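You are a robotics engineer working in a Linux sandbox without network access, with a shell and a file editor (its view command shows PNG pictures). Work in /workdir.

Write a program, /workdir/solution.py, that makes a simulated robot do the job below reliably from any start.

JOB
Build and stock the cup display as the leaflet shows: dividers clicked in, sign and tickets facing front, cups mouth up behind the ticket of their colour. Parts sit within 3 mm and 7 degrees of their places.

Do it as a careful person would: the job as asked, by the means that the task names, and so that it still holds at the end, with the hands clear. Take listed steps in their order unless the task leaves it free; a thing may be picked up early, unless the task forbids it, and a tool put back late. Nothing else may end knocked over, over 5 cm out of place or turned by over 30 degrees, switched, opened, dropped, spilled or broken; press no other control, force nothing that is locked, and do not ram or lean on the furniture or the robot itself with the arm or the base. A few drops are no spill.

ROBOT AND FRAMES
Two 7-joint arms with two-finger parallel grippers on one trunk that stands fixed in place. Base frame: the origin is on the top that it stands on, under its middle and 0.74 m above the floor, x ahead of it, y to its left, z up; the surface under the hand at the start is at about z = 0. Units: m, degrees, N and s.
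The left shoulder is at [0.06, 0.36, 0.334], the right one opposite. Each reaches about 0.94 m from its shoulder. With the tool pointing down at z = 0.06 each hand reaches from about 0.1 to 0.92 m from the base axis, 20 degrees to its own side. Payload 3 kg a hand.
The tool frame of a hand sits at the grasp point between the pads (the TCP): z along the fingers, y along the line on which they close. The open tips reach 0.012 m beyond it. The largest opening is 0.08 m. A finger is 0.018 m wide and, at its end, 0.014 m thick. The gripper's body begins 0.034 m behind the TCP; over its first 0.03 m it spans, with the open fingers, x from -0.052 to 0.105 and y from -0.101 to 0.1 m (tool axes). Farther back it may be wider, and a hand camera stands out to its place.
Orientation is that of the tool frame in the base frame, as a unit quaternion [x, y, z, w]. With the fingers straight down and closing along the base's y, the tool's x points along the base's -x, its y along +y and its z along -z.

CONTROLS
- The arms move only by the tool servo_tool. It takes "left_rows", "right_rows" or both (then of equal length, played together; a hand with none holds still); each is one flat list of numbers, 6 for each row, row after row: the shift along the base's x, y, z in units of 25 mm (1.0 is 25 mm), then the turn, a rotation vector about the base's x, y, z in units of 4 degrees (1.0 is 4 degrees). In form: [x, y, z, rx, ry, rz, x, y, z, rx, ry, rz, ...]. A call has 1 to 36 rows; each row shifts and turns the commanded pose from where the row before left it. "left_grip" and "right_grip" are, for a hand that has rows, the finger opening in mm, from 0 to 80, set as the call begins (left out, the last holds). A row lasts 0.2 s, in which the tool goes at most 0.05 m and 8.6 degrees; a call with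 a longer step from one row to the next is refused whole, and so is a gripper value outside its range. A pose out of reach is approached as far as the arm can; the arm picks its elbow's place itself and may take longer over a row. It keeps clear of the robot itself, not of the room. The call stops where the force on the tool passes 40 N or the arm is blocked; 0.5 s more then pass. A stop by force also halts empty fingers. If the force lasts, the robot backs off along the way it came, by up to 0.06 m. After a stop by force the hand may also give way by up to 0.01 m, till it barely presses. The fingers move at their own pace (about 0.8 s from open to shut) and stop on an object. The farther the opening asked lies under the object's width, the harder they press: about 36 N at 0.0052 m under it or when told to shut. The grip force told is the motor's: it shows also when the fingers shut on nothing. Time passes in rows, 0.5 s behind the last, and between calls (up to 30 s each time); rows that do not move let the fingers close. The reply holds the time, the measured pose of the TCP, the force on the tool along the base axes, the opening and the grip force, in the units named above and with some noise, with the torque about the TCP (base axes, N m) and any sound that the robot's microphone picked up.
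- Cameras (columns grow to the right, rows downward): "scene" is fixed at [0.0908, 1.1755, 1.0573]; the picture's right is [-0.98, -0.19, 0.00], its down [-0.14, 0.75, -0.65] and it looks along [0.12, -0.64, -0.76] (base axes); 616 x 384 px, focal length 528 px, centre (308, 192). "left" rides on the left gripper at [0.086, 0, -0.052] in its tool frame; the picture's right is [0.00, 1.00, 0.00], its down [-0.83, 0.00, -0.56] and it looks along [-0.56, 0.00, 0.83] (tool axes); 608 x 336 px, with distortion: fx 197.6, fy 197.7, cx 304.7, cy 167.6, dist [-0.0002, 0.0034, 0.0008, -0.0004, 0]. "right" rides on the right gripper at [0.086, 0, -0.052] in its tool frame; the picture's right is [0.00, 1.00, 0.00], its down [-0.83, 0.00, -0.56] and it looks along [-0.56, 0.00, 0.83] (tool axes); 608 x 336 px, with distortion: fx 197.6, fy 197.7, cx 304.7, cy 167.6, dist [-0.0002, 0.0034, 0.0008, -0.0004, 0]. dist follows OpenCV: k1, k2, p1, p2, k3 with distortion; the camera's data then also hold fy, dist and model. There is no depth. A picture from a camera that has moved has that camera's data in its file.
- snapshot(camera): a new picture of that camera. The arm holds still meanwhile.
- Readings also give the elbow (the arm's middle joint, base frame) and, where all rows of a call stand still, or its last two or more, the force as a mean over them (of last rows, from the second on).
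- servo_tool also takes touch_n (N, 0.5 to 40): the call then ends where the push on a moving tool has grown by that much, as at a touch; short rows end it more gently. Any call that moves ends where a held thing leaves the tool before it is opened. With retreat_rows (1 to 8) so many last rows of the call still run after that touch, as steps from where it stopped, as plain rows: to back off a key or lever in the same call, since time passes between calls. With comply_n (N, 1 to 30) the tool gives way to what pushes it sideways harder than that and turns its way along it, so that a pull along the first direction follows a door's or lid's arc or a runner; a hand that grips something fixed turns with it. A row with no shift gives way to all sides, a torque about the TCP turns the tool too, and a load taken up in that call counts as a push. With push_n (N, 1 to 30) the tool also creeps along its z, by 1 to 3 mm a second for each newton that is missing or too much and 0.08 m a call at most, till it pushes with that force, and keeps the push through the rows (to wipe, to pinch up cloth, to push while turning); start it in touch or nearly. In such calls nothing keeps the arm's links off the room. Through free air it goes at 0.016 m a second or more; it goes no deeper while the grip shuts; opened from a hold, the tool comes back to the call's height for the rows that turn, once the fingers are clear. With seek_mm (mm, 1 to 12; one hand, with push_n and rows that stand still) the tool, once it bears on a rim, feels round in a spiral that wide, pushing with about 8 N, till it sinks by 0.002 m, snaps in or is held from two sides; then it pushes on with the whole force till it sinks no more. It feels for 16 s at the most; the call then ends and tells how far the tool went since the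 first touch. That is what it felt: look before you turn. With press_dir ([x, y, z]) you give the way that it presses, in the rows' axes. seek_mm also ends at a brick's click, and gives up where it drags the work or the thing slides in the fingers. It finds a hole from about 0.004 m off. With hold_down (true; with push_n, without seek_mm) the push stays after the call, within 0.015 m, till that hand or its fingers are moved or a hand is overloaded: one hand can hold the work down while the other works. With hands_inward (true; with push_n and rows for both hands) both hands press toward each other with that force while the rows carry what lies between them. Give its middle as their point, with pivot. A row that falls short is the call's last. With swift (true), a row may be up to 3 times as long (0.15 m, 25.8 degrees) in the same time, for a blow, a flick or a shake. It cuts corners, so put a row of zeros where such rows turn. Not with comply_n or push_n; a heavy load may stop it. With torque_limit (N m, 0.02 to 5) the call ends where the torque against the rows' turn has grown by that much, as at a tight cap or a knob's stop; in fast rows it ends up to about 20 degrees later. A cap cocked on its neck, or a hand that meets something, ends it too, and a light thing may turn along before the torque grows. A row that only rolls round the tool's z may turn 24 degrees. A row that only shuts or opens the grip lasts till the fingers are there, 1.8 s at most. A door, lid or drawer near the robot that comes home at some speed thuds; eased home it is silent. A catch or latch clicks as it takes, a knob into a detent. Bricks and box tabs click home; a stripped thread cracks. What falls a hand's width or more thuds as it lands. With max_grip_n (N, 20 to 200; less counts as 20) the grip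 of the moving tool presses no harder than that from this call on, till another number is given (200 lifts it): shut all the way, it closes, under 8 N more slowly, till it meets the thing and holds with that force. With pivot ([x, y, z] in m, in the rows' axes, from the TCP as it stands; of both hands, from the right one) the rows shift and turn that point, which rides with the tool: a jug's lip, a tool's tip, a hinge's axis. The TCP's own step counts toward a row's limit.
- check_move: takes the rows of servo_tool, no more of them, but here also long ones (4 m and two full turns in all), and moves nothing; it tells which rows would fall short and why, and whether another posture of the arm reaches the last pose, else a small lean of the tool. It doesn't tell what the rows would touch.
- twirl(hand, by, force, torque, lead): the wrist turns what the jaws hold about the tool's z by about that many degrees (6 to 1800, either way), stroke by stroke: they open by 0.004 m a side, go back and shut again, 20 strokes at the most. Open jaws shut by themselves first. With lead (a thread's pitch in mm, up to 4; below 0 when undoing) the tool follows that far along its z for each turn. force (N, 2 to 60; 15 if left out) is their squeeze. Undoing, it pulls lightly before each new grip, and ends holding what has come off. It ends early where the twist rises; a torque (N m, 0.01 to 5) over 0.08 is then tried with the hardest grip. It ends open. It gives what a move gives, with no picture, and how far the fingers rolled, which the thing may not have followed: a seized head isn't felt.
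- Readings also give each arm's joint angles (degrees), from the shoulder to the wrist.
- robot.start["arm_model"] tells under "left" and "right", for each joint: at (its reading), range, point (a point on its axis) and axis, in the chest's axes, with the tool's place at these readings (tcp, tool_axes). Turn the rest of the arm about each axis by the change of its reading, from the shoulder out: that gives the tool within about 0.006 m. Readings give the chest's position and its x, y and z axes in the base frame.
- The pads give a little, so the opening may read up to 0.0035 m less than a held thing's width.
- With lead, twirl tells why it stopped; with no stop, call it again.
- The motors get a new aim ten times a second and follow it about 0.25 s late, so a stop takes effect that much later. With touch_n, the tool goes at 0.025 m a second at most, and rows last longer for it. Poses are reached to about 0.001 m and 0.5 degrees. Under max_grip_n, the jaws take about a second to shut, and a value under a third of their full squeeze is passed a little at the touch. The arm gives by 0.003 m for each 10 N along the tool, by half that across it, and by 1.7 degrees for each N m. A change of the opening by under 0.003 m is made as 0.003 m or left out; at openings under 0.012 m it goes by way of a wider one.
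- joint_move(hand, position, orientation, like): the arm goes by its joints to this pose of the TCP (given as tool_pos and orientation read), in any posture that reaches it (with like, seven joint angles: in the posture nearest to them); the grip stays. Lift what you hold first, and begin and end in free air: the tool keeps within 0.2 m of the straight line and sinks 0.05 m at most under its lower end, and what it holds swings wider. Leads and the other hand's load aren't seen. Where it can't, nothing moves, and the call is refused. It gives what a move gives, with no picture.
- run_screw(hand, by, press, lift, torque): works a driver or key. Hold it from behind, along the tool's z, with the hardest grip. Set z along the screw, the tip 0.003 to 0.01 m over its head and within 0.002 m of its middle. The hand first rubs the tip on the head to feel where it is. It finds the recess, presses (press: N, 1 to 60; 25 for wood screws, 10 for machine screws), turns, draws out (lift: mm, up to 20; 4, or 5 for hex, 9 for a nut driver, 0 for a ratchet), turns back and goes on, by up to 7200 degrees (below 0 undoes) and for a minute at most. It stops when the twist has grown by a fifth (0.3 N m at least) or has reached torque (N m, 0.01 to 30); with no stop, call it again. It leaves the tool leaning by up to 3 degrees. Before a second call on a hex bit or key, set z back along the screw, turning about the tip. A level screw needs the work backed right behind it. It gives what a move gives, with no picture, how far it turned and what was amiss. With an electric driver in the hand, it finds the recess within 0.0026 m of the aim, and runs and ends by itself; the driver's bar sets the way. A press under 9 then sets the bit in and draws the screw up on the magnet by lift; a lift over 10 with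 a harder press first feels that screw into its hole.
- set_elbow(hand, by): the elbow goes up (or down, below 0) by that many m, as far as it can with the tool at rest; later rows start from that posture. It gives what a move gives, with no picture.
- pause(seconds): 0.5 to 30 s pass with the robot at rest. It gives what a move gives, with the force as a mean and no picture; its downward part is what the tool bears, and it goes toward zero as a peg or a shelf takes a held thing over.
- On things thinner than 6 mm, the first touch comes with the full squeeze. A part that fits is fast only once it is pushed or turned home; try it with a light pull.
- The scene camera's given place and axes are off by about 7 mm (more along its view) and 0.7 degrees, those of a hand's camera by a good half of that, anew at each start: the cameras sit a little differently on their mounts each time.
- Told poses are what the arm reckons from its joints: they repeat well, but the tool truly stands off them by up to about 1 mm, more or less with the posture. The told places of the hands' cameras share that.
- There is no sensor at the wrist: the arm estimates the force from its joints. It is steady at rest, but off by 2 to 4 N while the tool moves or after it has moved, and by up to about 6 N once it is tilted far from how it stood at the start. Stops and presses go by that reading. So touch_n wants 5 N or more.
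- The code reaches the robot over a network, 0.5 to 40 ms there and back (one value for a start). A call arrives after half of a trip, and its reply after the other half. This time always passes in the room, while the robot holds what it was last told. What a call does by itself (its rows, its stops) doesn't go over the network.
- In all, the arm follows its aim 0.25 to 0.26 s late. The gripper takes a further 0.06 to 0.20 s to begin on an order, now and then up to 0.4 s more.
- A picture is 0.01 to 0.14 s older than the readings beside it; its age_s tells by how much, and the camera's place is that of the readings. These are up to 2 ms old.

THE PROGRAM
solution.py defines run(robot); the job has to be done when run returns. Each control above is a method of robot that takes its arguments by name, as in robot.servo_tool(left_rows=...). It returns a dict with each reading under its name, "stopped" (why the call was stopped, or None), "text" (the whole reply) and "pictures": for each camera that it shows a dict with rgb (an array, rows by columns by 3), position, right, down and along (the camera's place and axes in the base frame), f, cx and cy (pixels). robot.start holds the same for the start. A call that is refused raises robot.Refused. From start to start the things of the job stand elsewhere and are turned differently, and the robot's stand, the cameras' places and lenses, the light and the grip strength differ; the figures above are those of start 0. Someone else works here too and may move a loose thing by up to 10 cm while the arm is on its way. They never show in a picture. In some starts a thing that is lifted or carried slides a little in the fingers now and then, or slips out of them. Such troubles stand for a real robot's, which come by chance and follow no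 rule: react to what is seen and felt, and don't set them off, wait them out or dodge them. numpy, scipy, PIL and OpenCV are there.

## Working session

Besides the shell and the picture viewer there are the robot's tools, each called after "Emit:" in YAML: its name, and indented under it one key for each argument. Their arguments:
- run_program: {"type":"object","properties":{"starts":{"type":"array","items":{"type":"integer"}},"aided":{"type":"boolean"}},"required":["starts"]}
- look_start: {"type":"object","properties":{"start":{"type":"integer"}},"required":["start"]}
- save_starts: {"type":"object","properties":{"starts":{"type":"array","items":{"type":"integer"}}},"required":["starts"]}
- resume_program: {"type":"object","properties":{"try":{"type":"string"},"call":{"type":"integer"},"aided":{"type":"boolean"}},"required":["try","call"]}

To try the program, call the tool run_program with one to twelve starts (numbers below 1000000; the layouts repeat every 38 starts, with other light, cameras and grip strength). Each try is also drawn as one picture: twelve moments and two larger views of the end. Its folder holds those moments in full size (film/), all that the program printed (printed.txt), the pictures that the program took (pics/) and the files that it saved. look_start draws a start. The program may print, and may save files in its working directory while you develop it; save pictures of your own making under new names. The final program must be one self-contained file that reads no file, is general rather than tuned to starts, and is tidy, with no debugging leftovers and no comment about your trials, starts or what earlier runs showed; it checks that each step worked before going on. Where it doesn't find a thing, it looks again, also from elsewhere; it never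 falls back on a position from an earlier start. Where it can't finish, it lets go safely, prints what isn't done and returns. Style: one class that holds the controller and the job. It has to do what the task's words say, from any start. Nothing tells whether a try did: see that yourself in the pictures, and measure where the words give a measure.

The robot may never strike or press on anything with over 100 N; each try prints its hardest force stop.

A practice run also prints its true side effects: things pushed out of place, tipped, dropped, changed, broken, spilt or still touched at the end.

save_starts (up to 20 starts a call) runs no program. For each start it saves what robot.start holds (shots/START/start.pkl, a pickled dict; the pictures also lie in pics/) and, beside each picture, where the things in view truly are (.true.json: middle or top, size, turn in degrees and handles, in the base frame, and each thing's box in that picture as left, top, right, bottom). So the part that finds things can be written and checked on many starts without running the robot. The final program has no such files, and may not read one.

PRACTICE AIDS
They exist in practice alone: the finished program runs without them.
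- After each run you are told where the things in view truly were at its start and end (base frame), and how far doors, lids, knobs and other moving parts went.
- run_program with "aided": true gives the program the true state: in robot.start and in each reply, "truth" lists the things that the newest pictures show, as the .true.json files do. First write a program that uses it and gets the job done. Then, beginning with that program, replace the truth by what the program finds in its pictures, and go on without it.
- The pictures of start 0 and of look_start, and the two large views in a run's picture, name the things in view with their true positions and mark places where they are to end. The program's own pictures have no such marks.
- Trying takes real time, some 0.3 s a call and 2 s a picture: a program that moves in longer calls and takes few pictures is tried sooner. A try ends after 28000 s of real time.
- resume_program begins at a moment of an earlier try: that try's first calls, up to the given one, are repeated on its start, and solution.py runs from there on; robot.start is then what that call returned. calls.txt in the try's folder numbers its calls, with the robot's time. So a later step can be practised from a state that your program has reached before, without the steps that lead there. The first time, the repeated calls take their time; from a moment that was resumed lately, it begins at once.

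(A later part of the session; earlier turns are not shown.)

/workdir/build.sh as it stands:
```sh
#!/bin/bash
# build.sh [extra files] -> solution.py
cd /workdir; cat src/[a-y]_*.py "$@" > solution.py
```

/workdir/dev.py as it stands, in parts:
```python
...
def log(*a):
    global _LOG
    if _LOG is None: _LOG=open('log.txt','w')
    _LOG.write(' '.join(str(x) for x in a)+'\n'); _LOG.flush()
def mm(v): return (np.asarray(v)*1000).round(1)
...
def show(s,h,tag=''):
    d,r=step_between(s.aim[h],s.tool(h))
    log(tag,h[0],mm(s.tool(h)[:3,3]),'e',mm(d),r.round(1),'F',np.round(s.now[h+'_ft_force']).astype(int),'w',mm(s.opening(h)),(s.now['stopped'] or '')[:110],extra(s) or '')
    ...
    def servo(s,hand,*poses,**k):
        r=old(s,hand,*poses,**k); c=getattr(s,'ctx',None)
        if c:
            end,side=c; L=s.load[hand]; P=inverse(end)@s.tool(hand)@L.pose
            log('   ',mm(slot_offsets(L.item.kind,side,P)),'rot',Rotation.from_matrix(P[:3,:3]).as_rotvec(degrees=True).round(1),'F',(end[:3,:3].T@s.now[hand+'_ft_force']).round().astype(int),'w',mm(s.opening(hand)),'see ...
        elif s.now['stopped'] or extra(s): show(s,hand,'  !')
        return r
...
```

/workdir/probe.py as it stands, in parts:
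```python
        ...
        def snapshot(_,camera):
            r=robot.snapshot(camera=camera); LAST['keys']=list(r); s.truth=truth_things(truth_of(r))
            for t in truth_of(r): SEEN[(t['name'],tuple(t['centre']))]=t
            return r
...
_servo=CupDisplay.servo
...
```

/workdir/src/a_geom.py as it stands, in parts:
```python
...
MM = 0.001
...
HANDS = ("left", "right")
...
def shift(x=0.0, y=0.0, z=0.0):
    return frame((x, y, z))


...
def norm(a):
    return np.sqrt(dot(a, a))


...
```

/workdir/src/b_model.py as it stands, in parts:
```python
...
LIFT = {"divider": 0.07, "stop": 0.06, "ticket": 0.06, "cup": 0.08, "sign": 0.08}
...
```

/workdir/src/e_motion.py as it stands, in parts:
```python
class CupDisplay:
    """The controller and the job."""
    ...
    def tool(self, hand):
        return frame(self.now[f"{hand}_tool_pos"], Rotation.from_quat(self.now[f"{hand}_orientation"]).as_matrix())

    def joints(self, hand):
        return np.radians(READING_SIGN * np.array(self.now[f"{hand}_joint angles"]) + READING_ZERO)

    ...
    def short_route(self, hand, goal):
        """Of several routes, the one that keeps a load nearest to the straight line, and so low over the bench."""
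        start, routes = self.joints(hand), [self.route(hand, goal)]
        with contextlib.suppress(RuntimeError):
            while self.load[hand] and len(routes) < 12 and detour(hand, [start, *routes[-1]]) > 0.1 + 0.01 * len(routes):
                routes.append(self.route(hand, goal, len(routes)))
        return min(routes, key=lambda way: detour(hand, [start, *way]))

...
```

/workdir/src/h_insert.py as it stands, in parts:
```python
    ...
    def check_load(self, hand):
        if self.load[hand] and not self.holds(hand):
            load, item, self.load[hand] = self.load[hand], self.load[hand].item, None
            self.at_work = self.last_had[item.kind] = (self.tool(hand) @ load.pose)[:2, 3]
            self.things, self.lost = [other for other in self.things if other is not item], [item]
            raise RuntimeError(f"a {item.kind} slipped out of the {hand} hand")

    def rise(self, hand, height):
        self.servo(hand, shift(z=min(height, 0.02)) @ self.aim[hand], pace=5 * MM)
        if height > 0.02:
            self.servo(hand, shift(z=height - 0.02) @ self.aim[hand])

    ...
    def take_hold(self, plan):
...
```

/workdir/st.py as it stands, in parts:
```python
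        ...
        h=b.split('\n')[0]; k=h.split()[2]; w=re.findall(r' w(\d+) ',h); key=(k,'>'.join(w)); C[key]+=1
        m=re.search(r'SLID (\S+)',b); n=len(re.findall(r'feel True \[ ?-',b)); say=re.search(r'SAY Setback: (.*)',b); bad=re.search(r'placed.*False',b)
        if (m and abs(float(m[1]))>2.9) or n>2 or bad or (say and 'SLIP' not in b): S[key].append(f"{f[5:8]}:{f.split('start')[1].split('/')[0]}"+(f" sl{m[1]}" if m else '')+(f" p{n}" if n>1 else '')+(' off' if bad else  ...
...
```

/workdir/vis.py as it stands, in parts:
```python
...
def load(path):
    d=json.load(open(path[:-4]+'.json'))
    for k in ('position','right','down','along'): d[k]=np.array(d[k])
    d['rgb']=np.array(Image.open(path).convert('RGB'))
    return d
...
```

```bash
cd /workdir; cat > slips.py <<'E'
LIMIT=1900; RNG=None; PLAN={}; CHANCE={'divider':.3,'stop':.35,'ticket':.45,'cup':.15,'sign':.3}; MODES=['lift','lift','carry','carry','carry']; ONLY=None; COOL=1
def lose(s,h):
    L=s.load[h]; log('   SLIP',L.item.kind,PLAN.pop('mode'),mm((s.tool(h)@L.pose)[:3,3]))
    _servo(s,h,rest=3,opening=L.hold.width+4*MM); _servo(s,h,rest=2,opening=L.hold.width+10*MM)
    L.hold=copy.copy(L.hold); L.hold.width=.2; s.check_load(h)
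_pick=CupDisplay.pick
def pick(s,p):
    PLAN.clear(); k=p.item.kind
    if RNG.random()<CHANCE[k] and not getattr(s,'cool',0): PLAN['mode']=RNG.choice(MODES); s.cool=COOL
    else: s.cool=max(getattr(s,'cool',0)-1,0)
    if PLAN.get('mode')=='lift':
        s.take_hold(p); s.rise(p.hand,RNG.uniform(.03,LIFT[k])); lose(s,p.hand)
    _pick(s,p)
CupDisplay.pick=pick
_travel=CupDisplay.travel
def travel(s,h,goal):
    if PLAN.get('mode')=='carry' and s.load[h]:
        way=[s.joints(h)]+s.short_route(h,goal); i=RNG.integers(len(way)-1); _travel(s,h,way[i]+RNG.uniform(.1,1)*(way[i+1]-way[i])); lose(s,h)
    _travel(s,h,goal)
CupDisplay.travel=travel
_step=CupDisplay.do_step
def do_step(s,kind):
    if not ONLY or kind in ONLY: _step(s,kind)
CupDisplay.do_step=do_step
_run=run
def run(robot):
    global RNG
    RNG=np.random.default_rng(int(abs(robot.start['left_tool_pos'][1])*1e4)+int(robot.start['pictures']['left']['f']*100)); _run(robot)
E
cat > tmp/cfg.py <<'E'
ONLY=['divider']; CHANCE['divider']=.75; LIMIT=1100
E
./build.sh dev.py probe.py slips.py tmp/cfg.py; python3 -c "import solution"
```

```text
(no output)
```

Emit:
run_program:
  starts: [0,1,3,5,12,19,26,32]
  aided: true

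```text
start 0: the program ran to its end; ended at 743 s after 537 calls; force stops 0; side effects: none; picture: runs/051_start0/film.png
truly, at the start (base frame, m): front stop middle [0.183, 0.147, 0.03], turned -62.0 degrees; red price ticket middle [0.172, 0.065, 0.023], turned -62.0 degrees; small red cup middle [0.35, 0.06, 0.03], turned -90.0 degrees; small red cup middle [0.536, 0.076, 0.03], turned -97.0 degrees; front stop middle [0.214, 0.087, 0.03], turned -62.0 degrees; yellow price ticket middle [0.203, 0.004, 0.023], turned -62.0 degrees; small yellow cup middle [0.352, -0.035, 0.03], turned -78.0 degrees; small yellow cup middle [0.445, 0.187, 0.03], turned -99.0 degrees; front stop middle [0.246, 0.027, 0.03], turned -62.0 degrees; green price ticket middle [0.14, 0.125, 0.023], turned -62.0 degrees; small green cup middle [0.35, 0.148, 0.03], turned -40.0 degrees; small green cup middle [0.442, 0.056, 0.03], turned -76.0 degrees; header sign middle [0.447, 0.523, 0.08], turned -86.0 degrees; lane divider middle [0.312, 0.508, 0.023], turned -80.0 degrees; lane divider middle [0.205, 0.578, 0.023], turned -91.0 degrees; lane divider middle [0.267, 0.62, 0.023], turned -93.0 degrees
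truly, at the end (base frame, m): front stop middle [0.183, 0.147, 0.03], turned -62.0 degrees; red price ticket middle [0.172, 0.065, 0.023], turned -62.0 degrees; small red cup middle [0.35, 0.06, 0.03], turned -90.0 degrees; small red cup middle [0.536, 0.076, 0.03], turned -97.0 degrees; front stop middle [0.214, 0.087, 0.03], turned -62.0 degrees; yellow price ticket middle [0.203, 0.004, 0.023], turned -62.0 degrees; small yellow cup middle [0.352, -0.035, 0.03], turned -78.0 degrees; small yellow cup middle [0.445, 0.187, 0.03], turned -99.0 degrees; front stop middle [0.246, 0.027, 0.03], turned -62.0 degrees; green price ticket middle [0.14, 0.125, 0.023], turned -62.0 degrees; small green cup middle [0.35, 0.148, 0.03], turned -40.0 degrees; small green cup middle [0.442, 0.056, 0.03], turned -76.0 degrees; header sign middle [0.447, 0.523, 0.08], turned -86.0 degrees; lane divider middle [0.302, 0.435, 0.029], turned -90.0 degrees; lane divider middle [0.302, 0.295, 0.029], turned -90.0 degrees; lane divider middle [0.302, 0.365, 0.029], turned -90.0 degrees

start 1: the program ran to its end; ended at 760 s after 541 calls; force stops 1, the hardest at 40 N; side effects: none; picture: runs/051_start1/film.png
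truly, at the start (base frame, m): front stop middle [0.159, 0.107, 0.03], turned -58.0 degrees; red price ticket middle [0.155, 0.024, 0.023], turned -58.0 degrees; small red cup middle [0.35, 0.06, 0.03], turned -90.0 degrees; small red cup middle [0.554, 0.011, 0.03], turned -121.0 degrees; front stop middle [0.196, 0.05, 0.03], turned -58.0 degrees; yellow price ticket middle [0.191, -0.034, 0.023], turned -58.0 degrees; small yellow cup middle [0.317, -0.059, 0.03], turned -81.0 degrees; small yellow cup middle [0.448, 0.215, 0.03], turned -93.0 degrees; front stop middle [0.232, -0.008, 0.03], turned -58.0 degrees; green price ticket middle [0.119, 0.081, 0.023], turned -58.0 degrees; small green cup middle [0.35, 0.148, 0.03], turned -40.0 degrees; small green cup middle [0.512, 0.117, 0.03], turned -55.0 degrees; header sign middle [0.429, 0.627, 0.08], turned -78.0 degrees; lane divider middle [0.221, 0.487, 0.023], turned -90.0 degrees; lane divider middle [0.288, 0.541, 0.023], turned -89.0 degrees; lane divider middle [0.266, 0.6, 0.004], turned 86.0 degrees
truly, at the end (base frame, m): front stop middle [0.159, 0.107, 0.03], turned -58.0 degrees; red price ticket middle [0.155, 0.024, 0.023], turned -58.0 degrees; small red cup middle [0.35, 0.06, 0.03], turned -90.0 degrees; small red cup middle [0.554, 0.011, 0.03], turned -121.0 degrees; front stop middle [0.196, 0.05, 0.03], turned -58.0 degrees; yellow price ticket middle [0.191, -0.034, 0.023], turned -58.0 degrees; small yellow cup middle [0.317, -0.059, 0.03], turned -81.0 degrees; small yellow cup middle [0.448, 0.215, 0.03], turned -93.0 degrees; front stop middle [0.232, -0.008, 0.03], turned -58.0 degrees; green price ticket middle [0.119, 0.081, 0.023], turned -58.0 degrees; small green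 cup middle [0.35, 0.148, 0.03], turned -40.0 degrees; small green cup middle [0.512, 0.117, 0.03], turned -55.0 degrees; header sign middle [0.428, 0.627, 0.08], turned -77.0 degrees; lane divider middle [0.29, 0.353, 0.029], turned -89.0 degrees; lane divider middle [0.291, 0.283, 0.029], turned -88.0 degrees; lane divider middle [0.31, 0.428, 0.036], turned 87.0 degrees

start 3: the program ran to its end; ended at 603 s after 449 calls; force stops 0; side effects: none; picture: runs/051_start3/film.png
truly, at the start (base frame, m): front stop middle [0.215, -0.101, 0.03], turned -127.0 degrees; red price ticket middle [0.136, -0.127, 0.023], turned -127.0 degrees; small red cup middle [0.35, -0.14, 0.03], turned -90.0 degrees; small red cup middle [0.521, -0.243, 0.03], turned -93.0 degrees; front stop middle [0.174, -0.156, 0.03], turned -127.0 degrees; yellow price ticket middle [0.095, -0.182, 0.023], turned -127.0 degrees; small yellow cup middle [0.302, -0.263, 0.03], turned -83.0 degrees; small yellow cup middle [0.452, -0.024, 0.03], turned -112.0 degrees; front stop middle [0.134, -0.211, 0.03], turned -127.0 degrees; green price ticket middle [0.176, -0.073, 0.023], turned -127.0 degrees; small green cup middle [0.348, -0.052, 0.03], turned -43.0 degrees; small green cup middle [0.446, -0.13, 0.03], turned -92.0 degrees; header sign middle [0.454, 0.43, 0.08], turned -74.0 degrees; lane divider middle [0.262, 0.294, 0.004], turned -88.0 degrees; lane divider middle [0.275, 0.359, 0.023], turned -90.0 degrees; lane divider middle [0.298, 0.389, 0.023], turned -92.0 degrees
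truly, at the end (base frame, m): front stop middle [0.215, -0.101, 0.03], turned -127.0 degrees; red price ticket middle [0.136, -0.127, 0.023], turned -127.0 degrees; small red cup middle [0.35, -0.14, 0.03], turned -90.0 degrees; small red cup middle [0.521, -0.243, 0.03], turned -93.0 degrees; front stop middle [0.174, -0.156, 0.03], turned -127.0 degrees; yellow price ticket middle [0.095, -0.182, 0.023], turned -127.0 degrees; small yellow cup middle [0.302, -0.263, 0.03], turned -83.0 degrees; small yellow cup middle [0.452, -0.024, 0.03], turned -112.0 degrees; front stop middle [0.134, -0.211, 0.03], turned -127.0 degrees; green price ticket middle [0.176, -0.073, 0.023], turned -127.0 degrees; small green cup middle [0.348, -0.052, 0.03], turned -43.0 degrees; small green cup middle [0.446, -0.13, 0.03], turned -92.0 degrees; header sign middle [0.454, 0.43, 0.08], turned -74.0 degrees; lane divider middle [0.302, 0.235, 0.029], turned -90.0 degrees; lane divider middle [0.302, 0.025, 0.029], turned -90.0 degrees; lane divider middle [0.302, 0.095, 0.029], turned -90.0 degrees

start 5: the program ran to its end; ended at 477 s after 353 calls; force stops 0; side effects: none; picture: runs/051_start5/film.png
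truly, at the start (base frame, m): front stop middle [0.194, -0.091, 0.03], turned -94.0 degrees; red price ticket middle [0.142, -0.156, 0.023], turned -94.0 degrees; small red cup middle [0.35, -0.14, 0.03], turned -90.0 degrees; small red cup middle [0.441, -0.258, 0.03], turned -81.0 degrees; front stop middle [0.19, -0.159, 0.03], turned -94.0 degrees; yellow price ticket middle [0.138, -0.224, 0.023], turned -94.0 degrees; small yellow cup middle [0.345, -0.269, 0.03], turned -48.0 degrees; small yellow cup middle [0.457, -0.015, 0.03], turned 94.0 degrees; front stop middle [0.186, -0.227, 0.03], turned -94.0 degrees; green price ticket middle [0.146, -0.088, 0.023], turned -94.0 degrees; small green cup middle [0.35, -0.052, 0.03], turned -40.0 degrees; small green cup middle [0.524, -0.126, 0.03], turned -95.0 degrees; header sign middle [0.406, 0.435, 0.08], turned -91.0 degrees; lane divider middle [0.291, 0.3, 0.023], turned -79.0 degrees; lane divider middle [0.271, 0.359, 0.023], turned -98.0 degrees; lane divider middle [0.253, 0.406, 0.023], turned -82.0 degrees
truly, at the end (base frame, m): front stop middle [0.194, -0.091, 0.03], turned -94.0 degrees; red price ticket middle [0.142, -0.156, 0.023], turned -94.0 degrees; small red cup middle [0.35, -0.14, 0.03], turned -90.0 degrees; small red cup middle [0.441, -0.258, 0.03], turned -81.0 degrees; front stop middle [0.19, -0.159, 0.03], turned -94.0 degrees; yellow price ticket middle [0.138, -0.224, 0.023], turned -94.0 degrees; small yellow cup middle [0.345, -0.269, 0.03], turned -48.0 degrees; small yellow cup middle [0.457, -0.015, 0.03], turned 94.0 degrees; front stop middle [0.186, -0.227, 0.03], turned -94.0 degrees; green price ticket middle [0.146, -0.088, 0.023], turned -94.0 degrees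; small green cup middle [0.35, -0.052, 0.03], turned -40.0 degrees; small green cup middle [0.524, -0.126, 0.03], turned -95.0 degrees; header sign middle [0.406, 0.435, 0.08], turned -91.0 degrees; lane divider middle [0.302, 0.025, 0.029], turned -90.0 degrees; lane divider middle [0.302, 0.095, 0.029], turned -90.0 degrees; lane divider middle [0.302, 0.165, 0.029], turned -90.0 degrees

start 12: the program ran to its end; ended at 436 s after 305 calls; force stops 0; side effects: none; picture: runs/051_start12/film.png
truly, at the start (base frame, m): front stop middle [0.246, -0.172, 0.03], turned -95.0 degrees; red price ticket middle [0.192, -0.235, 0.023], turned -95.0 degrees; small red cup middle [0.314, -0.24, 0.03], turned -93.0 degrees; small red cup middle [0.458, -0.336, 0.03], turned -138.0 degrees; front stop middle [0.239, -0.24, 0.03], turned -95.0 degrees; yellow price ticket middle [0.185, -0.303, 0.023], turned -95.0 degrees; small yellow cup middle [0.36, -0.331, 0.03], turned -72.0 degrees; small yellow cup middle [0.45, -0.099, 0.03], turned -88.0 degrees; front stop middle [0.233, -0.307, 0.03], turned -95.0 degrees; green price ticket middle [0.198, -0.167, 0.023], turned -95.0 degrees; small green cup middle [0.337, -0.15, 0.03], turned -38.0 degrees; small green cup middle [0.436, -0.225, 0.03], turned -86.0 degrees; header sign middle [0.426, 0.32, 0.08], turned -101.0 degrees; lane divider middle [0.258, 0.202, 0.023], turned -65.0 degrees; lane divider middle [0.275, 0.258, 0.023], turned -90.0 degrees; lane divider middle [0.292, 0.297, 0.004], turned -85.0 degrees
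truly, at the end (base frame, m): front stop middle [0.246, -0.172, 0.03], turned -95.0 degrees; red price ticket middle [0.192, -0.235, 0.023], turned -95.0 degrees; small red cup middle [0.314, -0.24, 0.03], turned -93.0 degrees; small red cup middle [0.458, -0.336, 0.03], turned -138.0 degrees; front stop middle [0.239, -0.24, 0.03], turned -95.0 degrees; yellow price ticket middle [0.185, -0.303, 0.023], turned -95.0 degrees; small yellow cup middle [0.36, -0.331, 0.03], turned -72.0 degrees; small yellow cup middle [0.45, -0.099, 0.03], turned -88.0 degrees; front stop middle [0.233, -0.307, 0.03], turned -95.0 degrees; green price ticket middle [0.198, -0.167, 0.023], turned -95.0 degrees; small green cup middle [0.336, -0.15, 0.03], turned -38.0 degrees; small green cup middle [0.436, -0.225, 0.03], turned -86.0 degrees; header sign middle [0.426, 0.32, 0.08], turned -101.0 degrees; lane divider middle [0.271, 0.179, 0.014], turned -79.0 degrees; lane divider middle [0.301, -0.075, 0.029], turned -90.0 degrees; lane divider middle [0.302, -0.005, 0.029], turned -90.0 degrees

start 19: the program ran to its end; ended at 460 s after 328 calls; force stops 0; side effects: none; picture: runs/051_start19/film.png
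truly, at the start (base frame, m): front stop middle [0.248, -0.078, 0.03], turned -118.0 degrees; red price ticket middle [0.174, -0.116, 0.023], turned -118.0 degrees; small red cup middle [0.356, -0.142, 0.03], turned -94.0 degrees; small red cup middle [0.451, -0.233, 0.03], turned -133.0 degrees; front stop middle [0.216, -0.138, 0.03], turned -118.0 degrees; yellow price ticket middle [0.142, -0.176, 0.023], turned -118.0 degrees; small yellow cup middle [0.354, -0.232, 0.03], turned -74.0 degrees; small yellow cup middle [0.448, 0.009, 0.03], turned -95.0 degrees; front stop middle [0.185, -0.198, 0.03], turned -118.0 degrees; green price ticket middle [0.206, -0.056, 0.023], turned -118.0 degrees; small green cup middle [0.35, -0.052, 0.03], turned -40.0 degrees; small green cup middle [0.448, -0.112, 0.03], turned -84.0 degrees; header sign middle [0.442, 0.426, 0.08], turned -81.0 degrees; lane divider middle [0.221, 0.325, 0.004], turned 87.0 degrees; lane divider middle [0.268, 0.372, 0.023], turned -91.0 degrees; lane divider middle [0.256, 0.416, 0.023], turned -95.0 degrees
truly, at the end (base frame, m): front stop middle [0.248, -0.078, 0.03], turned -118.0 degrees; red price ticket middle [0.174, -0.116, 0.023], turned -118.0 degrees; small red cup middle [0.356, -0.142, 0.03], turned -94.0 degrees; small red cup middle [0.451, -0.233, 0.03], turned -133.0 degrees; front stop middle [0.216, -0.138, 0.03], turned -118.0 degrees; yellow price ticket middle [0.142, -0.176, 0.023], turned -118.0 degrees; small yellow cup middle [0.354, -0.232, 0.03], turned -74.0 degrees; small yellow cup middle [0.448, 0.009, 0.03], turned -95.0 degrees; front stop middle [0.185, -0.198, 0.03], turned -118.0 degrees; green price ticket middle [0.206, -0.056, 0.023], turned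 -118.0 degrees; small green cup middle [0.35, -0.052, 0.03], turned -40.0 degrees; small green cup middle [0.448, -0.112, 0.03], turned -84.0 degrees; header sign middle [0.442, 0.426, 0.08], turned -81.0 degrees; lane divider middle [0.383, 0.27, 0.019], turned 125.0 degrees; lane divider middle [0.31, 0.467, 0.004], turned 87.0 degrees; lane divider middle [0.302, 0.025, 0.029], turned -90.0 degrees

start 26: the program ran to its end; ended at 606 s after 443 calls; force stops 0; side effects: none; picture: runs/051_start26/film.png
truly, at the start (base frame, m): front stop middle [0.153, 0.146, 0.03], turned -73.0 degrees; red price ticket middle [0.127, 0.067, 0.023], turned -73.0 degrees; small red cup middle [0.35, 0.06, 0.03], turned -90.0 degrees; small red cup middle [0.551, 0.031, 0.03], turned -138.0 degrees; front stop middle [0.173, 0.081, 0.03], turned -73.0 degrees; yellow price ticket middle [0.146, 0.002, 0.023], turned -73.0 degrees; small yellow cup middle [0.308, -0.07, 0.03], turned -26.0 degrees; small yellow cup middle [0.463, 0.152, 0.03], turned -97.0 degrees; front stop middle [0.192, 0.016, 0.03], turned -73.0 degrees; green price ticket middle [0.107, 0.132, 0.023], turned -73.0 degrees; small green cup middle [0.35, 0.148, 0.03], turned -40.0 degrees; small green cup middle [0.434, 0.032, 0.03], turned -74.0 degrees; header sign middle [0.461, 0.483, 0.08], turned -90.0 degrees; lane divider middle [0.282, 0.507, 0.023], turned -83.0 degrees; lane divider middle [0.241, 0.57, 0.023], turned -90.0 degrees; lane divider middle [0.229, 0.613, 0.023], turned -95.0 degrees
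truly, at the end (base frame, m): front stop middle [0.153, 0.146, 0.03], turned -73.0 degrees; red price ticket middle [0.127, 0.067, 0.023], turned -73.0 degrees; small red cup middle [0.35, 0.06, 0.03], turned -90.0 degrees; small red cup middle [0.551, 0.031, 0.03], turned -138.0 degrees; front stop middle [0.173, 0.081, 0.03], turned -73.0 degrees; yellow price ticket middle [0.146, 0.002, 0.023], turned -73.0 degrees; small yellow cup middle [0.308, -0.07, 0.03], turned -26.0 degrees; small yellow cup middle [0.463, 0.152, 0.03], turned -97.0 degrees; front stop middle [0.192, 0.016, 0.03], turned -73.0 degrees; small green cup middle [0.35, 0.148, 0.03], turned -40.0 degrees; small green cup middle [0.434, 0.032, 0.03], turned -74.0 degrees; header sign middle [0.461, 0.483, 0.08], turned -90.0 degrees; lane divider middle [0.302, 0.225, 0.029], turned -90.0 degrees; lane divider middle [0.229, 0.119, 0.013], turned 4.0 degrees; lane divider middle [0.302, 0.295, 0.029], turned -90.0 degrees; lane divider middle [0.302, 0.365, 0.029], turned -90.0 degrees

start 32: the program ran to its end; ended at 1125 s after 832 calls; force stops 0; side effects: none; picture: runs/051_start32/film.png
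truly, at the start (base frame, m): front stop middle [0.156, 0.069, 0.03], turned -89.0 degrees; red price ticket middle [0.109, 0.0, 0.023], turned -89.0 degrees; small red cup middle [0.311, -0.041, 0.03], turned -83.0 degrees; small red cup middle [0.455, -0.15, 0.03], turned -146.0 degrees; front stop middle [0.157, 0.001, 0.03], turned -89.0 degrees; yellow price ticket middle [0.111, -0.068, 0.023], turned -89.0 degrees; small yellow cup middle [0.354, -0.169, 0.03], turned -85.0 degrees; small yellow cup middle [0.466, 0.091, 0.03], turned -81.0 degrees; green price ticket middle [0.108, 0.068, 0.023], turned -89.0 degrees; small green cup middle [0.35, 0.048, 0.03], turned -40.0 degrees; small green cup middle [0.444, -0.006, 0.03], turned -69.0 degrees; header sign middle [0.455, 0.491, 0.08], turned -97.0 degrees; lane divider middle [0.251, 0.406, 0.023], turned -84.0 degrees; lane divider middle [0.216, 0.449, 0.023], turned -97.0 degrees; lane divider middle [0.294, 0.516, 0.004], turned 84.0 degrees; lane divider middle [0.24, 0.572, 0.023], turned -91.0 degrees
truly, at the end (base frame, m): front stop middle [0.156, 0.069, 0.03], turned -89.0 degrees; red price ticket middle [0.109, 0.0, 0.023], turned -89.0 degrees; small red cup middle [0.311, -0.041, 0.03], turned -83.0 degrees; small red cup middle [0.455, -0.15, 0.03], turned -146.0 degrees; front stop middle [0.157, 0.001, 0.03], turned -89.0 degrees; yellow price ticket middle [0.111, -0.068, 0.023], turned -89.0 degrees; small yellow cup middle [0.354, -0.169, 0.03], turned -85.0 degrees; small yellow cup middle [0.466, 0.091, 0.03], turned -81.0 degrees; front stop middle [0.159, -0.067, 0.03], turned -89.0 degrees; green price ticket middle [0.108, 0.068, 0.023], turned -89.0 degrees; small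 green cup middle [0.35, 0.048, 0.03], turned -40.0 degrees; small green cup middle [0.444, -0.006, 0.03], turned -69.0 degrees; header sign middle [0.455, 0.491, 0.08], turned -97.0 degrees; lane divider middle [0.302, 0.195, 0.029], turned -90.0 degrees; lane divider middle [0.304, 0.282, 0.035], turned -92.0 degrees; lane divider middle [0.302, 0.411, 0.026], turned 180.0 degrees
```

```bash
cd /workdir; for s in 0 1 3 5 12 19 26 32; do echo "== $s"; grep -E "^\[|SLIP|SAY|truth|missing \[.+\]|CRASH|^end|close|  !" runs/051_start$s/log.txt | sed -E 's/ +/ /g; s/ side.*//; s/SAY Setback//; s/divider( None)?//g' | grep -v "slipped out" | cut -c1-125; done
```

```text
== 0
[91s 202r]  [267. 619.3] l w4 lean24 at[25,0,14] op20 to [302.1 225. ]
 SLIP  lift [267. 619.7 79.5]
 truth  [267. 620. 23.] (-93.0, 0) off 61.4 now 1.9
[152s 271r]  [312.6 661.1] l w4 lean24 at[-25,0,14] op20 to [302.1 225. ]
[211s 362r]  [268.6 619. ] l w4 lean24 at[25,0,14] op20 to [302.1 295. ]
: the  did not find its slot.
 truth  [275. 620. 23.] (-92.0, 0) off 6.8 now 6.8
[310s 497r]  [207. 576.8] l w4 lean36 at[25,0,14] op20 to [302.1 295. ]
 SLIP  carry [303.4 318.6 132.3]
 close  3 [303. 318.] [([302, 318, 35], 5, 0.65)]
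 truth  [301. 319. 35.] (-93.0, 5) off 94.2 now 1.6
 truth  [275. 620. 23.] (-92.0, 0) off 6.8 now 6.8
[394s 584r]  [301.6 317.5] r w4 lean0 at[25,0,14] op20 to [302.1 295. ]
[458s 661r]  [268.2 619.5] l w4 lean24 at[25,0,14] op20 to [302.1 365. ]
: the  did not find its slot.
 truth  [276. 620. 23.] (-92.0, 0) off 7.3 now 7.3
[569s 808r]  [268.7 619.4] l w4 lean24 at[25,0,14] op20 to [302.1 365. ]
 SLIP  lift [268.2 618.8 85.8]
 truth  [275. 619. 23.] (-92.0, 0) off 118.1 now 2.2
[610s 848r]  [277.1 618.5] l w4 lean12 at[25,0,14] op20 to [302.1 365. ]
[668s 913r]  [313.9 507.5] l w4 lean12 at[25,0,14] op20 to [302. 435.]
SAY Not done: stop, stop, stop, red ticket, yellow ticket, green ticket, red cup, yellow cup, green cup, red cup, yellow cup,
end 743.4 1038 placed 4
== 1
[90s 205r]  [213.7 660.1] l w4 lean24 at[25,0,14] op20 to [301.9 224.9]
[172s 306r]  [288.4 540.8] l w4 lean24 at[25,0,14] op20 to [301.9 294.9]
 SLIP  carry [305.6 504.2 101.4]
 truth  [303. 504. 23.] (-89.0, 0) off 81.9 now 2.7
[204s 354r]  [305.7 503.5] l w4 lean24 at[15,0,14] op20 to [301.9 294.9]
[264s 450r]  [222.9 486.9] l w4 lean36 at[25,0,14] op20 to [301.9 364.9]
[317s 545r]  [266.9 599.9] l w46 lean96 at[0,-8,0] op60 -> w4 lean36 at[-40,0,21] op20 to [302. 509.9]
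[401s 622r]  [302. 509.9] l w4 lean36 at[25,0,14] op20 to [301.9 434.9]
 SLIP  carry [343.3 486.8 124.5]
 truth  [377. 484. 15.] (-40.0, 74) off 141.5 now 11.2
[441s 672r]  [379.1 485.1] l w46 lean96 at[0,8,0] op60 -> w4 lean36 at[-40,0,21] op20 to [302. 509.9]
: the left hand missed a .
 truth  [387. 479. 19.] (-34.0, 65) off 18.0 now 15.1
[481s 722r]  [387.6 480.9] l w46 lean96 at[0,8,0] op60 -> w4 lean36 at[-40,0,21] op20 to [302. 509.9]
: the left hand missed a .
 truth  [389. 477. 20.] (-35.0, 62) off 16.2 now 16.2
[524s 773r]  [390.6 479.3] l w46 lean96 at[-30,8,0] op60 -> w4 lean36 at[25,0,21] op20 to [302. 509.9]
 ! l [375.9 571.4 271.8] e [0.2 0.5 0.1] [0. 0.1 0.2] F [0 0 1] w 80.0 ['heard: thud']
 truth  [290. 353. 29.] (-89.0, 0) off 16.8 now 16.8
 truth  [291. 283. 29.] (-88.0, 0) off 16.1 now 16.1
 truth  [297. 561. 23.] (87.0, 0) off 196.3 now 1.7
[570s 827r]  [298.6 560.4] l w4 lean24 at[15,0,14] op20 to [301.9 434.9]
: the  did not find its slot.
 truth  [290. 353. 29.] (-89.0, 0) off 16.8 now 16.8
 truth  [291. 283. 29.] (-88.0, 0) off 16.1 now 16.1
[662s 948r]  [297.6 560.1] l w4 lean24 at[-25,0,14] op20 to [301.9 434.9]
 SLIP  carry [317.6 428.6 155.7]
 close  3 [291. 352.] [([292, 353, 29], 0, 0.68)]
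 truth  [290. 353. 29.] (-89.0, 0) off 16.8 now 2.0
 truth  [291. 283. 29.] (-88.0, 0) off 16.1 now 16.1
 truth  [310. 428. 36.] (87.0, 6) off 64.0 now 64.0
: no way to bring a  to its place.
SAY Not done: , stop, stop, stop, red ticket, yellow ticket, green ticket, red cup, yellow cup, green cup, red cup, yellow cu
end 759.7 1105 placed 3
== 3
[88s 191r]  [298.7 389.6] r w4 lean0 at[-25,0,14] op20 to [302.1 25.1]
 SLIP  lift [299. 388.8 89. ]
 truth  [298. 390. 23.] (-92.0, 0) off 38.1 now 0.9
[145s 258r]  [276. 359.] r w4 lean0 at[25,0,14] op13 to [302.1 25.1]
[206s 349r]  [298.7 389.5] r w4 lean0 at[25,0,14] op20 to [302. 95.1]
[262s 447r]  [295.8 466.9] l w4 lean24 at[25,0,14] op20 to [301.9 165.1]
 SLIP  lift [294.9 467.5 64.9]
[305s 495r]  [295.6 467.6] l w4 lean36 at[15,0,14] op20 to [301.9 165.1]
[366s 566r]  [262.6 294.1] r w46 lean96 at[0,-8,0] op53 -> w4 lean24 at[40,0,14] op20 to [301.9 235.1]
 SLIP  carry [365.9 283.5 174.5]
 truth  [386. 289. 14.] (128.0, 75) off 150.5 now 10.4
[413s 614r]  [386.7 291.6] r w46 lean96 at[0,-8,0] op60 -> w4 lean24 at[40,0,14] op20 to [301.9 235.1]
: the right hand missed a .
 truth  [396. 282. 16.] (127.0, 69) off 17.7 now 12.2
[455s 657r]  [396.8 283.8] r w46 lean96 at[0,-8,0] op60 -> w4 lean24 at[40,0,14] op20 to [301.9 235.1]
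: the right hand missed a .
 truth  [350. 354. 4.] (-47.0, 96) off 84.4 now 0.2
[495s 698r]  [349.8 354. ] r w46 lean96 at[0,-8,0] op60 -> w4 lean24 at[40,0,14] op20 to [301.9 235.1]
SAY Not done: stop, stop, stop, red ticket, yellow ticket, green ticket, red cup, yellow cup, green cup, red cup, yellow cup,
end 603.3 825 placed 4
== 5
[89s 191r]  [290.9 299.8] r w4 lean0 at[25,0,14] op20 to [302.1 25.3]
[166s 288r]  [271.5 358.9] r w4 lean0 at[25,0,14] op20 to [302. 95.3]
 SLIP  lift [271.5 358.4 88. ]
 truth  [271. 359. 23.] (-98.0, 0) off 50.1 now 0.5
[202s 335r]  [271.3 358.6] r w4 lean12 at[25,0,14] op20 to [302. 95.3]
[266s 432r]  [288.5 467.7] l w4 lean24 at[-25,0,14] op20 to [301.9 165.3]
 SLIP  lift [287.7 466.8 68.7]
[301s 471r]  [253.3 405.7] l w4 lean24 at[25,0,14] op20 to [301.9 165.3]
[356s 536r]  [288.5 467. ] l w4 lean24 at[-15,0,14] op20 to [301.9 235.3]
 SLIP  carry [309.7 352.4 169.2]
[390s 567r]  [309.5 353.7] r w4 lean0 at[-25,0,14] op20 to [301.9 235.3]
SAY Not done: stop, stop, stop, red ticket, yellow ticket, green ticket, red cup, yellow cup, green cup, red cup, yellow cup,
end 476.8 662 placed 4
== 12
[87s 174r]  [259.3 202.5] r w4 lean0 at[25,0,14] op20 to [301.9 -75.2]
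 SLIP  carry [266.2 188.5 111.3]
 truth  [271. 179. 14.] (-79.0, 66) off 78.7 now 10.1
[145s 232r]  [276.7 257. ] r w4 lean0 at[-25,0,14] op20 to [301.9 -75.2]
[204s 325r]  [292.5 295.8] r w46 lean96 at[0,-8,0] op60 -> w4 lean24 at[-40,0,14] op20 to [302. -5.2]
 SLIP  carry [292.2 297.2 144.5]
 truth  [271. 179. 14.] (-79.0, 66) off 10.1 now 10.5
 truth  [289. 297. 4.] (-77.0, 96) off 109.4 now 1.0
[244s 380r]  [289.6 296.2] r w46 lean96 at[0,-8,0] op60 -> w4 lean24 at[40,0,14] op20 to [302. -5.2]
[330s 505r]  [212.8 375.4] r w46 lean96 at[-30,-8,0] op60 -> w4 lean36 at[25,0,14] op20 to [302.2 64.8]
 ! l [358. 33.5 399.3] e [0. 0. 0.] [0. 0. 0.] F [1 1 1] w 34.0 stopped in row 10 (left hand): the force on the tool changed 
: the left hand missed the  in the other hand.
: there is nowhere to leave the .
: there is nowhere to leave the .
: there is nowhere to leave the .
: there is nowhere to leave the .
: there is nowhere to leave the .
: there is nowhere to leave the .
: there is nowhere to leave the .
SAY Stopping: there is nowhere to leave the .
 ! r [371.9 -26.8 95.1] e [0. 0. 0.] [0. 0. 0.] F [0 1 0] w 45.3 stopped in row 22 (right hand): the force on the tool change
SAY Not done: , , stop, stop, stop, red ticket, yellow ticket, green ticket, red cup, yellow cup, green cup, red cup, yellow 
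end 436.5 626 placed 2
== 19
[86s 191r]  [267.7 371.9] r w4 lean0 at[25,0,14] op20 to [301.7 25.2]
 SLIP  carry [275. 348.9 99.6]
 truth  [278. 380. 4.] (87.0, 96) off 48.7 now 1.1
[145s 259r]  [254.4 418.1] l w4 lean24 at[25,0,14] op20 to [301.7 25.2]
[204s 346r]  [212.4 483.4] l w4 lean36 at[25,0,14] op20 to [301.6 95.2]
 SLIP  carry [215.6 486.2 107.8]
[242s 402r]  [218. 488.8] l w4 lean0 at[25,0,14] op20 to [301.6 95.2]
[318s 500r]  [277.4 380. ] r w46 lean96 at[30,-8,0] op60 -> w4 lean12 at[-25,0,21] op20 to [301.5 165.2]
: the right hand missed a .
 truth  [310. 467. 4.] (87.0, 96) off 93.0 now 0.9
[362s 539r]  [220. 325.7] r w46 lean96 at[0,-8,0] op60 -> w4 lean24 at[40,0,14] op20 to [301.5 165.2]
 ! l [394.5 298.4 197.4] e [0. 0. 0.] [0. 0. 0.] F [ 1 0 -2] w 34.3 stopped in row 13 (left hand): the force on the tool chan
: the left hand missed the  in the other hand.
: there is nowhere to leave the .
: there is nowhere to leave the .
: there is nowhere to leave the .
: there is nowhere to leave the .
: there is nowhere to leave the .
: there is nowhere to leave the .
SAY Stopping: there is nowhere to leave the .
 ! r [385.3 243.7 61.2] e [0. 0. 0.] [0. 0. 0.] F [-1 1 4] w 45.2 stopped in row 17 (right hand): the force on the tool chang
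SAY Not done: , , stop, stop, stop, red ticket, yellow ticket, green ticket, red cup, yellow cup, green cup, red cup, yellow 
end 459.8 642 placed 2
== 26
[93s 203r]  [374.2 687.8] l w4 lean24 at[25,0,14] op20 to [302. 225.1]
 SLIP  carry [327.2 429.6 183.1]
[158s 280r]  [281. 510.4] l w4 lean24 at[25,0,14] op20 to [302. 225.1]
[215s 366r]  [240.9 570.6] l w4 lean36 at[25,0,14] op20 to [301.9 295.1]
 SLIP  carry [235.4 214.7 164.6]
 truth  [229. 119. 13.] (4.0, 98) off 129.8 now 9.2
[257s 427r]  [229. 613.2] l w4 lean36 at[25,0,14] op20 to [301.9 295.1]
[319s 502r]  [297.6 457. ] l w46 lean96 at[42,-8,0] op60 -> w4 lean0 at[-25,0,21] op20 to [301.8 365.1]
 ! l [324.2 483.1 18.5] e [0. 0. 0.] [0. 0. 0.] F [-1 1 1] w 59.7 stopped in row 12 (left hand): the force on the tool change
: the left hand missed a .
 truth  [229. 119. 13.] (4.0, 98) off 9.2 now 9.2
[362s 543r]  [299.1 455. ] l w46 lean96 at[42,-8,0] op53 -> w4 lean0 at[-25,0,14] op20 to [301.8 365.1]
: no way to bring a  to its place.
 truth  [229. 119. 13.] (4.0, 98) off 9.2 now 9.2
: no way to bring a  to its place.
 truth  [229. 119. 13.] (4.0, 98) off 9.2 now 9.2
: no way to bring a  to its place.
 truth  [229. 119. 13.] (4.0, 98) off 9.2 now 9.2
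: no way to bring a  to its place.
 truth  [229. 119. 13.] (4.0, 98) off 9.2 now 9.2
: no way to bring a  to its place.
 truth  [229. 119. 13.] (4.0, 98) off 9.2 now 9.2
: no way to bring a  to its place.
 truth  [229. 119. 13.] (4.0, 98) off 9.2 now 9.2
: no way to bring a  to its place.
 truth  [229. 119. 13.] (4.0, 98) off 9.2 now 9.2
: no way to bring a  to its place.
SAY Not done: , stop, stop, stop, red ticket, yellow ticket, green ticket, red cup, yellow cup, green cup, red cup, yellow cu
end 606.0 829 placed 3
== 32
[90s 204r]  [240.3 572.2] l w4 lean24 at[25,0,14] op20 to [301.9 125.2]
 SLIP  lift [239.4 571.8 82.6]
[143s 267r]  [238.3 571.7] l w4 lean12 at[25,0,14] op20 to [301.9 125.2]
[206s 363r]  [217. 448.7] l w4 lean36 at[25,0,14] op20 to [302. 195.2]
 SLIP  lift [220.9 448.6 57.7]
 truth  [215. 450. 23.] (-97.0, 0) off 57.0 now 1.1
[247s 427r]  [250.9 405.7] r w4 lean0 at[15,0,14] op20 to [302. 195.2]
[312s 514r]  [213.9 449.6] l w4 lean36 at[25,0,14] op20 to [302.1 265.2]
 SLIP  carry [238.8 420.3 109.4]
 truth  [249. 415. 23.] (-91.0, 0) off 112.6 now 0.7
[353s 562r]  [249.7 414.9] l w4 lean36 at[15,0,14] op20 to [302.1 265.2]
: the  did not meet the end of its slot.
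[422s 639r]  [250.2 415.8] l w4 lean36 at[25,0,21] op20 to [302.1 265.2]
 SLIP  carry [307. 278.9 115. ]
 close  3 [303. 280.] [([310, 304, 9], 92, 0.39)]
 close  3 [309. 175.] [([303, 195, 29], 0, 0.75)]
 close  3 [358. 280.] [([313, 283, 36], 4, 0.44)]
 close  3 [298. 216.] [([302, 195, 29], 0, 0.75)]
 truth  [303. 282. 35.] (-92.0, 5) off 87.1 now 87.1
 missing ['']
[603s 846r]  [294.8 515.8] l w46 lean96 at[0,-8,0] op60 -> w4 lean24 at[40,0,14] op20 to [302.1 265.2]
: the  did not meet the end of its slot.
 close  3 [303. 284.] [([311, 304, 7], 86, 0.4)]
 close  3 [309. 175.] [([303, 195, 29], 0, 0.76)]
 close  3 [358. 281.] [([314, 283, 36], 4, 0.43)]
 close  3 [263. 280.] [([283, 280, 33], 8, 0.41)]
 truth  [304. 282. 35.] (-92.0, 5) off 87.1 now 87.1
 missing ['']
[892s 1292r]  [301.7 410.6] r w4 lean0 at[25,0,14] op20 to [302.1 265.2]
: the  did not meet the end of its slot.
 close  3 [303. 280.] [([311, 304, 8], 88, 0.4)]
 close  3 [309. 175.] [([303, 195, 29], 0, 0.73)]
 close  3 [358. 280.] [([313, 283, 35], 3, 0.43)]
 close  3 [360. 206.] [([316, 195, 29], 0, 0.5)]
 truth  [304. 282. 35.] (-92.0, 5) off 87.1 now 87.1
 missing ['']
CRASH Traceback (most recent call last):
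SystemExit: ['stopped', 'text', 'taken', 'truth', 'pictures']
end 1125.5 1634 placed 2
```

```bash
cd /workdir; sed -n '/^\[362s/,/nowhere/p' runs/051_start19/log.txt | cut -c1-230; sed -n '/^\[330s/,/nowhere/p' runs/051_start12/log.txt | cut -c1-230; sed -n '/^\[524s/,/^\[570/p' runs/051_start1/log.txt | cut -c1-250; sed -n '/^\[211s/,/^\[310/p' runs/051_start0/log.txt | cut -c1-150 | head -5;  sed -n '/^\[353s/,/^\[422/p' runs/051_start32/log.txt | cut -c1-150; ls runs/051_start19/film | head -20
```

```text
[362s 539r] divider  [220.  325.7] r w46 lean96 at[0,-8,0] op60 -> w4 lean24 at[40,0,14] op20 to [301.5 165.2] side1 c2.0
  seen divider [1.2,0.1,-0.5] y-0 t96 share 0.85
    feel True left 3.8 [(0.0, 6)]
  ! l [394.5 298.4 197.4] e [0. 0. 0.] [0. 0. 0.] F [ 1  0 -2] w 34.3 stopped in row 13 (left hand): the force on the tool changed by as much as was asked; the commanded pose now l 
SAY Setback: the left hand missed the divider in the other hand.
  RECOVER 402s Setback: the left hand missed the divider in the other hand.  [('r', array([385.4, 243.9, 173.7]), np.float64(45.2))]
SAY Setback: there is nowhere to leave the divider.
[330s 505r] divider  [212.8 375.4] r w46 lean96 at[-30,-8,0] op60 -> w4 lean36 at[25,0,14] op20 to [302.2  64.8] side1 c3.4
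  seen divider ? share 0.75
    feel False left 3.3 []
  ! l [358.   33.5 399.3] e [0. 0. 0.] [0. 0. 0.] F [1 1 1] w 34.0 stopped in row 10 (left hand): the force on the tool changed by as much as was asked; the commanded pose now l 
SAY Setback: the left hand missed the divider in the other hand.
  RECOVER 368s Setback: the left hand missed the divider in the other hand.  [('r', array([372. , -26.7, 343.7]), np.float64(45.3))]
SAY Setback: there is nowhere to leave the divider.
[524s 773r] divider  [390.6 479.3] l w46 lean96 at[-30,8,0] op60 -> w4 lean36 at[25,0,21] op20 to [302.  509.9] side0 c6.7
  seen divider [-4.3,16.0,-1.0] y-2 t62 share 0.45
    feel True left 4.1 [(0.0, 8)]
SAY Setback: a divider slipped out of the left hand.
  RECOVER 555s Setback: a divider slipped out of the left hand.  [('l', array([374.1, 455.7,  83.6]), np.float64(19.0))]
  ! l [375.9 571.4 271.8] e [0.2 0.5 0.1] [0.  0.1 0.2] F [0 0 1] w 80.0  ['heard: thud']
    truth divider None [290. 353.  29.] (-89.0, 0) off 16.8 now 16.8
    truth divider None [291. 283.  29.] (-88.0, 0) off 16.1 now 16.1
    truth divider None [297. 561.  23.] (87.0, 0) off 196.3 now 1.7
    missing []
[570s 827r] divider  [298.6 560.4] l w4 lean24 at[15,0,14] op20 to [301.9 434.9] side1 c3.0
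[211s 362r] divider  [268.6 619. ] l w4 lean24 at[25,0,14] op20 to [302.1 295. ] side1 c2.3
  seen divider [-1.3,0.5,0.0] y-0 t0 share 0.67
    feel True [  4.1   0.2 -11.5] [(1.4, 3), (0.0, 6)]
    feel True [-3.  -0.5  0.5] [(0.0, 10)]
    feel True [-3.7  0.9  0.5] [(0.0, 8)]
[353s 562r] divider  [249.7 414.9] l w4 lean36 at[15,0,14] op20 to [302.1 265.2] side1 c3.0
  seen divider [-4.2,-0.1,0.0] y0 t0 share 0.51
    feel False [ 5.2 -0.2  3. ] []
    feel False [-2.5  0.2  4.5] []
    along True [4.7 0.1 5. ]
SAY Setback: the divider did not meet the end of its slot.
  RECOVER 388s Setback: the divider did not meet the end of its slot.  [('l', array([325.8, 265.3,  57.1]), np.float64(3.7))]
    feel True left 3.0 [(0.1, 9)]
    missing []
[422s 639r] divider  [250.2 415.8] l w4 lean36 at[25,0,21] op20 to [302.1 265.2] side1 c3.0
00_0s.png
01_23s.png
02_41s.png
03_67s.png
04_109s.png
05_137s.png
06_163s.png
07_202s.png
08_252s.png
09_317s.png
10_372s.png
11_460s.png
```

View /workdir/runs/051_start19/film.png

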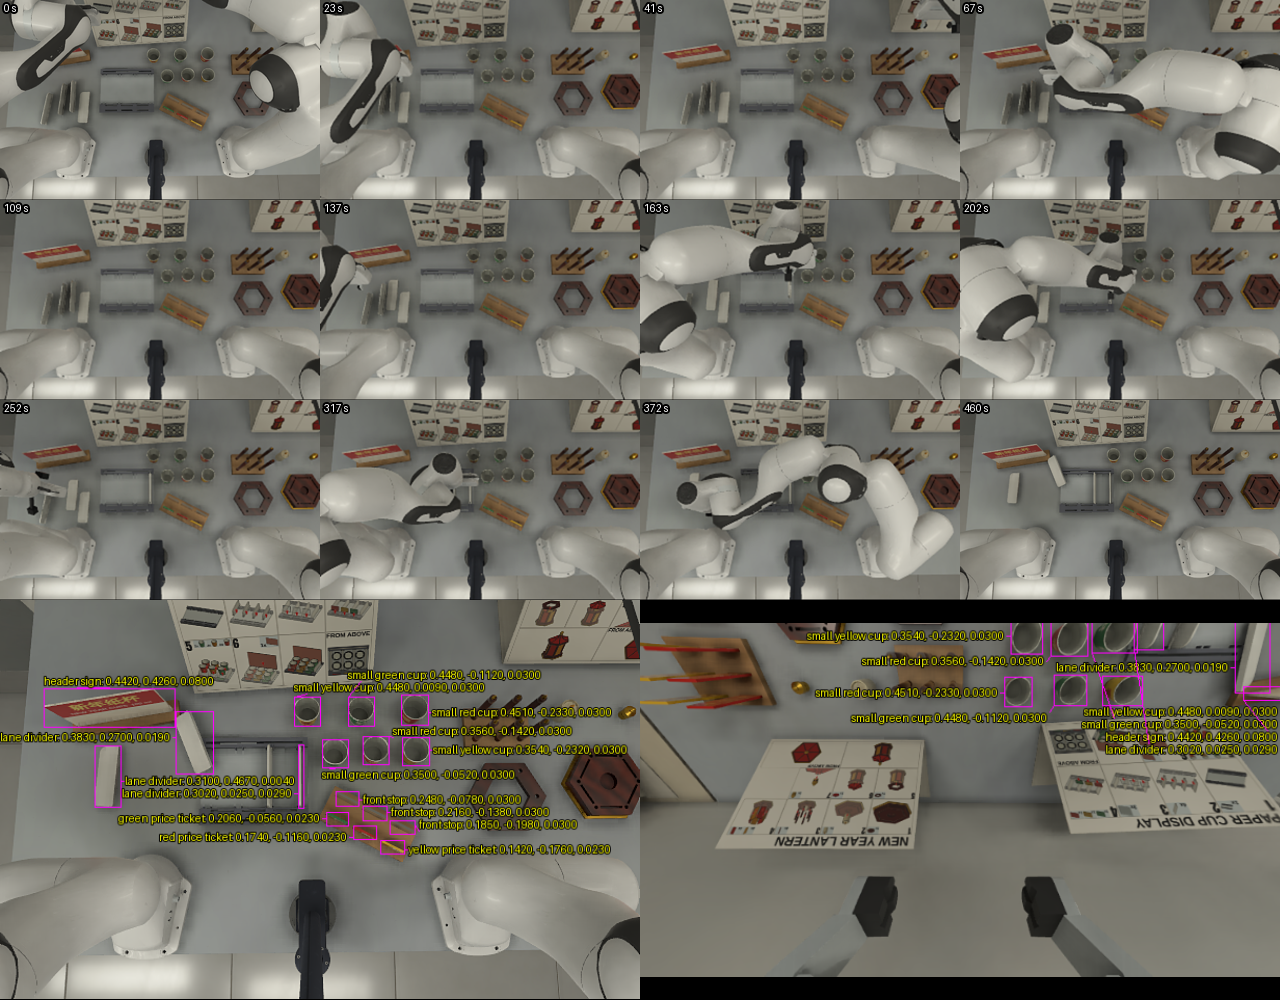

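```bash
cd /workdir; for s in 19 12; do grep -n "touch_n.: 8\|touch_n=8" runs/051_start$s/calls.txt | tail -3 | cut -c1-250; done; head -3 runs/051_start19/calls.txt | cut -c1-200; awk '$0 ~ /39[0-9]\.|40[0-3]\./' runs/051_start19/calls.txt | cut -c1-200 | tail -12
```

```text
1 2.1 s joint_move
2 3.8 s joint_move
3 4.5 s servo_tool
287 390.7 s joint_move
288 391.9 s servo_tool
289 394.2 s joint_move
290 397.4 s servo_tool
291 399.5 s servo_tool
292 401.8 s joint_move
293 402.7 s servo_tool
294 403.7 s servo_tool
```

```bash
cd /workdir; cat > tmp/x.py <<'E'
def run(robot):
    s=CupDisplay(robot); h='left'; show(s,'left'); show(s,'right')
    for c in HANDS: robot.snapshot(camera=c)
    goal=s.aim[h]@shift(z=.07)
    for k in range(4):
        r=s.servo(h,goal,touch_n=8,pace=.005); show(s,h,str(r)); log(s.now['stopped'], mm(norm(s.tool(h)[:3,3]-goal[:3,3])), np.round(s.now['right_ft_force']))
        if r: break
    for c in (*HANDS,'scene'): robot.snapshot(camera=c)
E
./build.sh dev.py tmp/x.py
```

```text
(no output)
```

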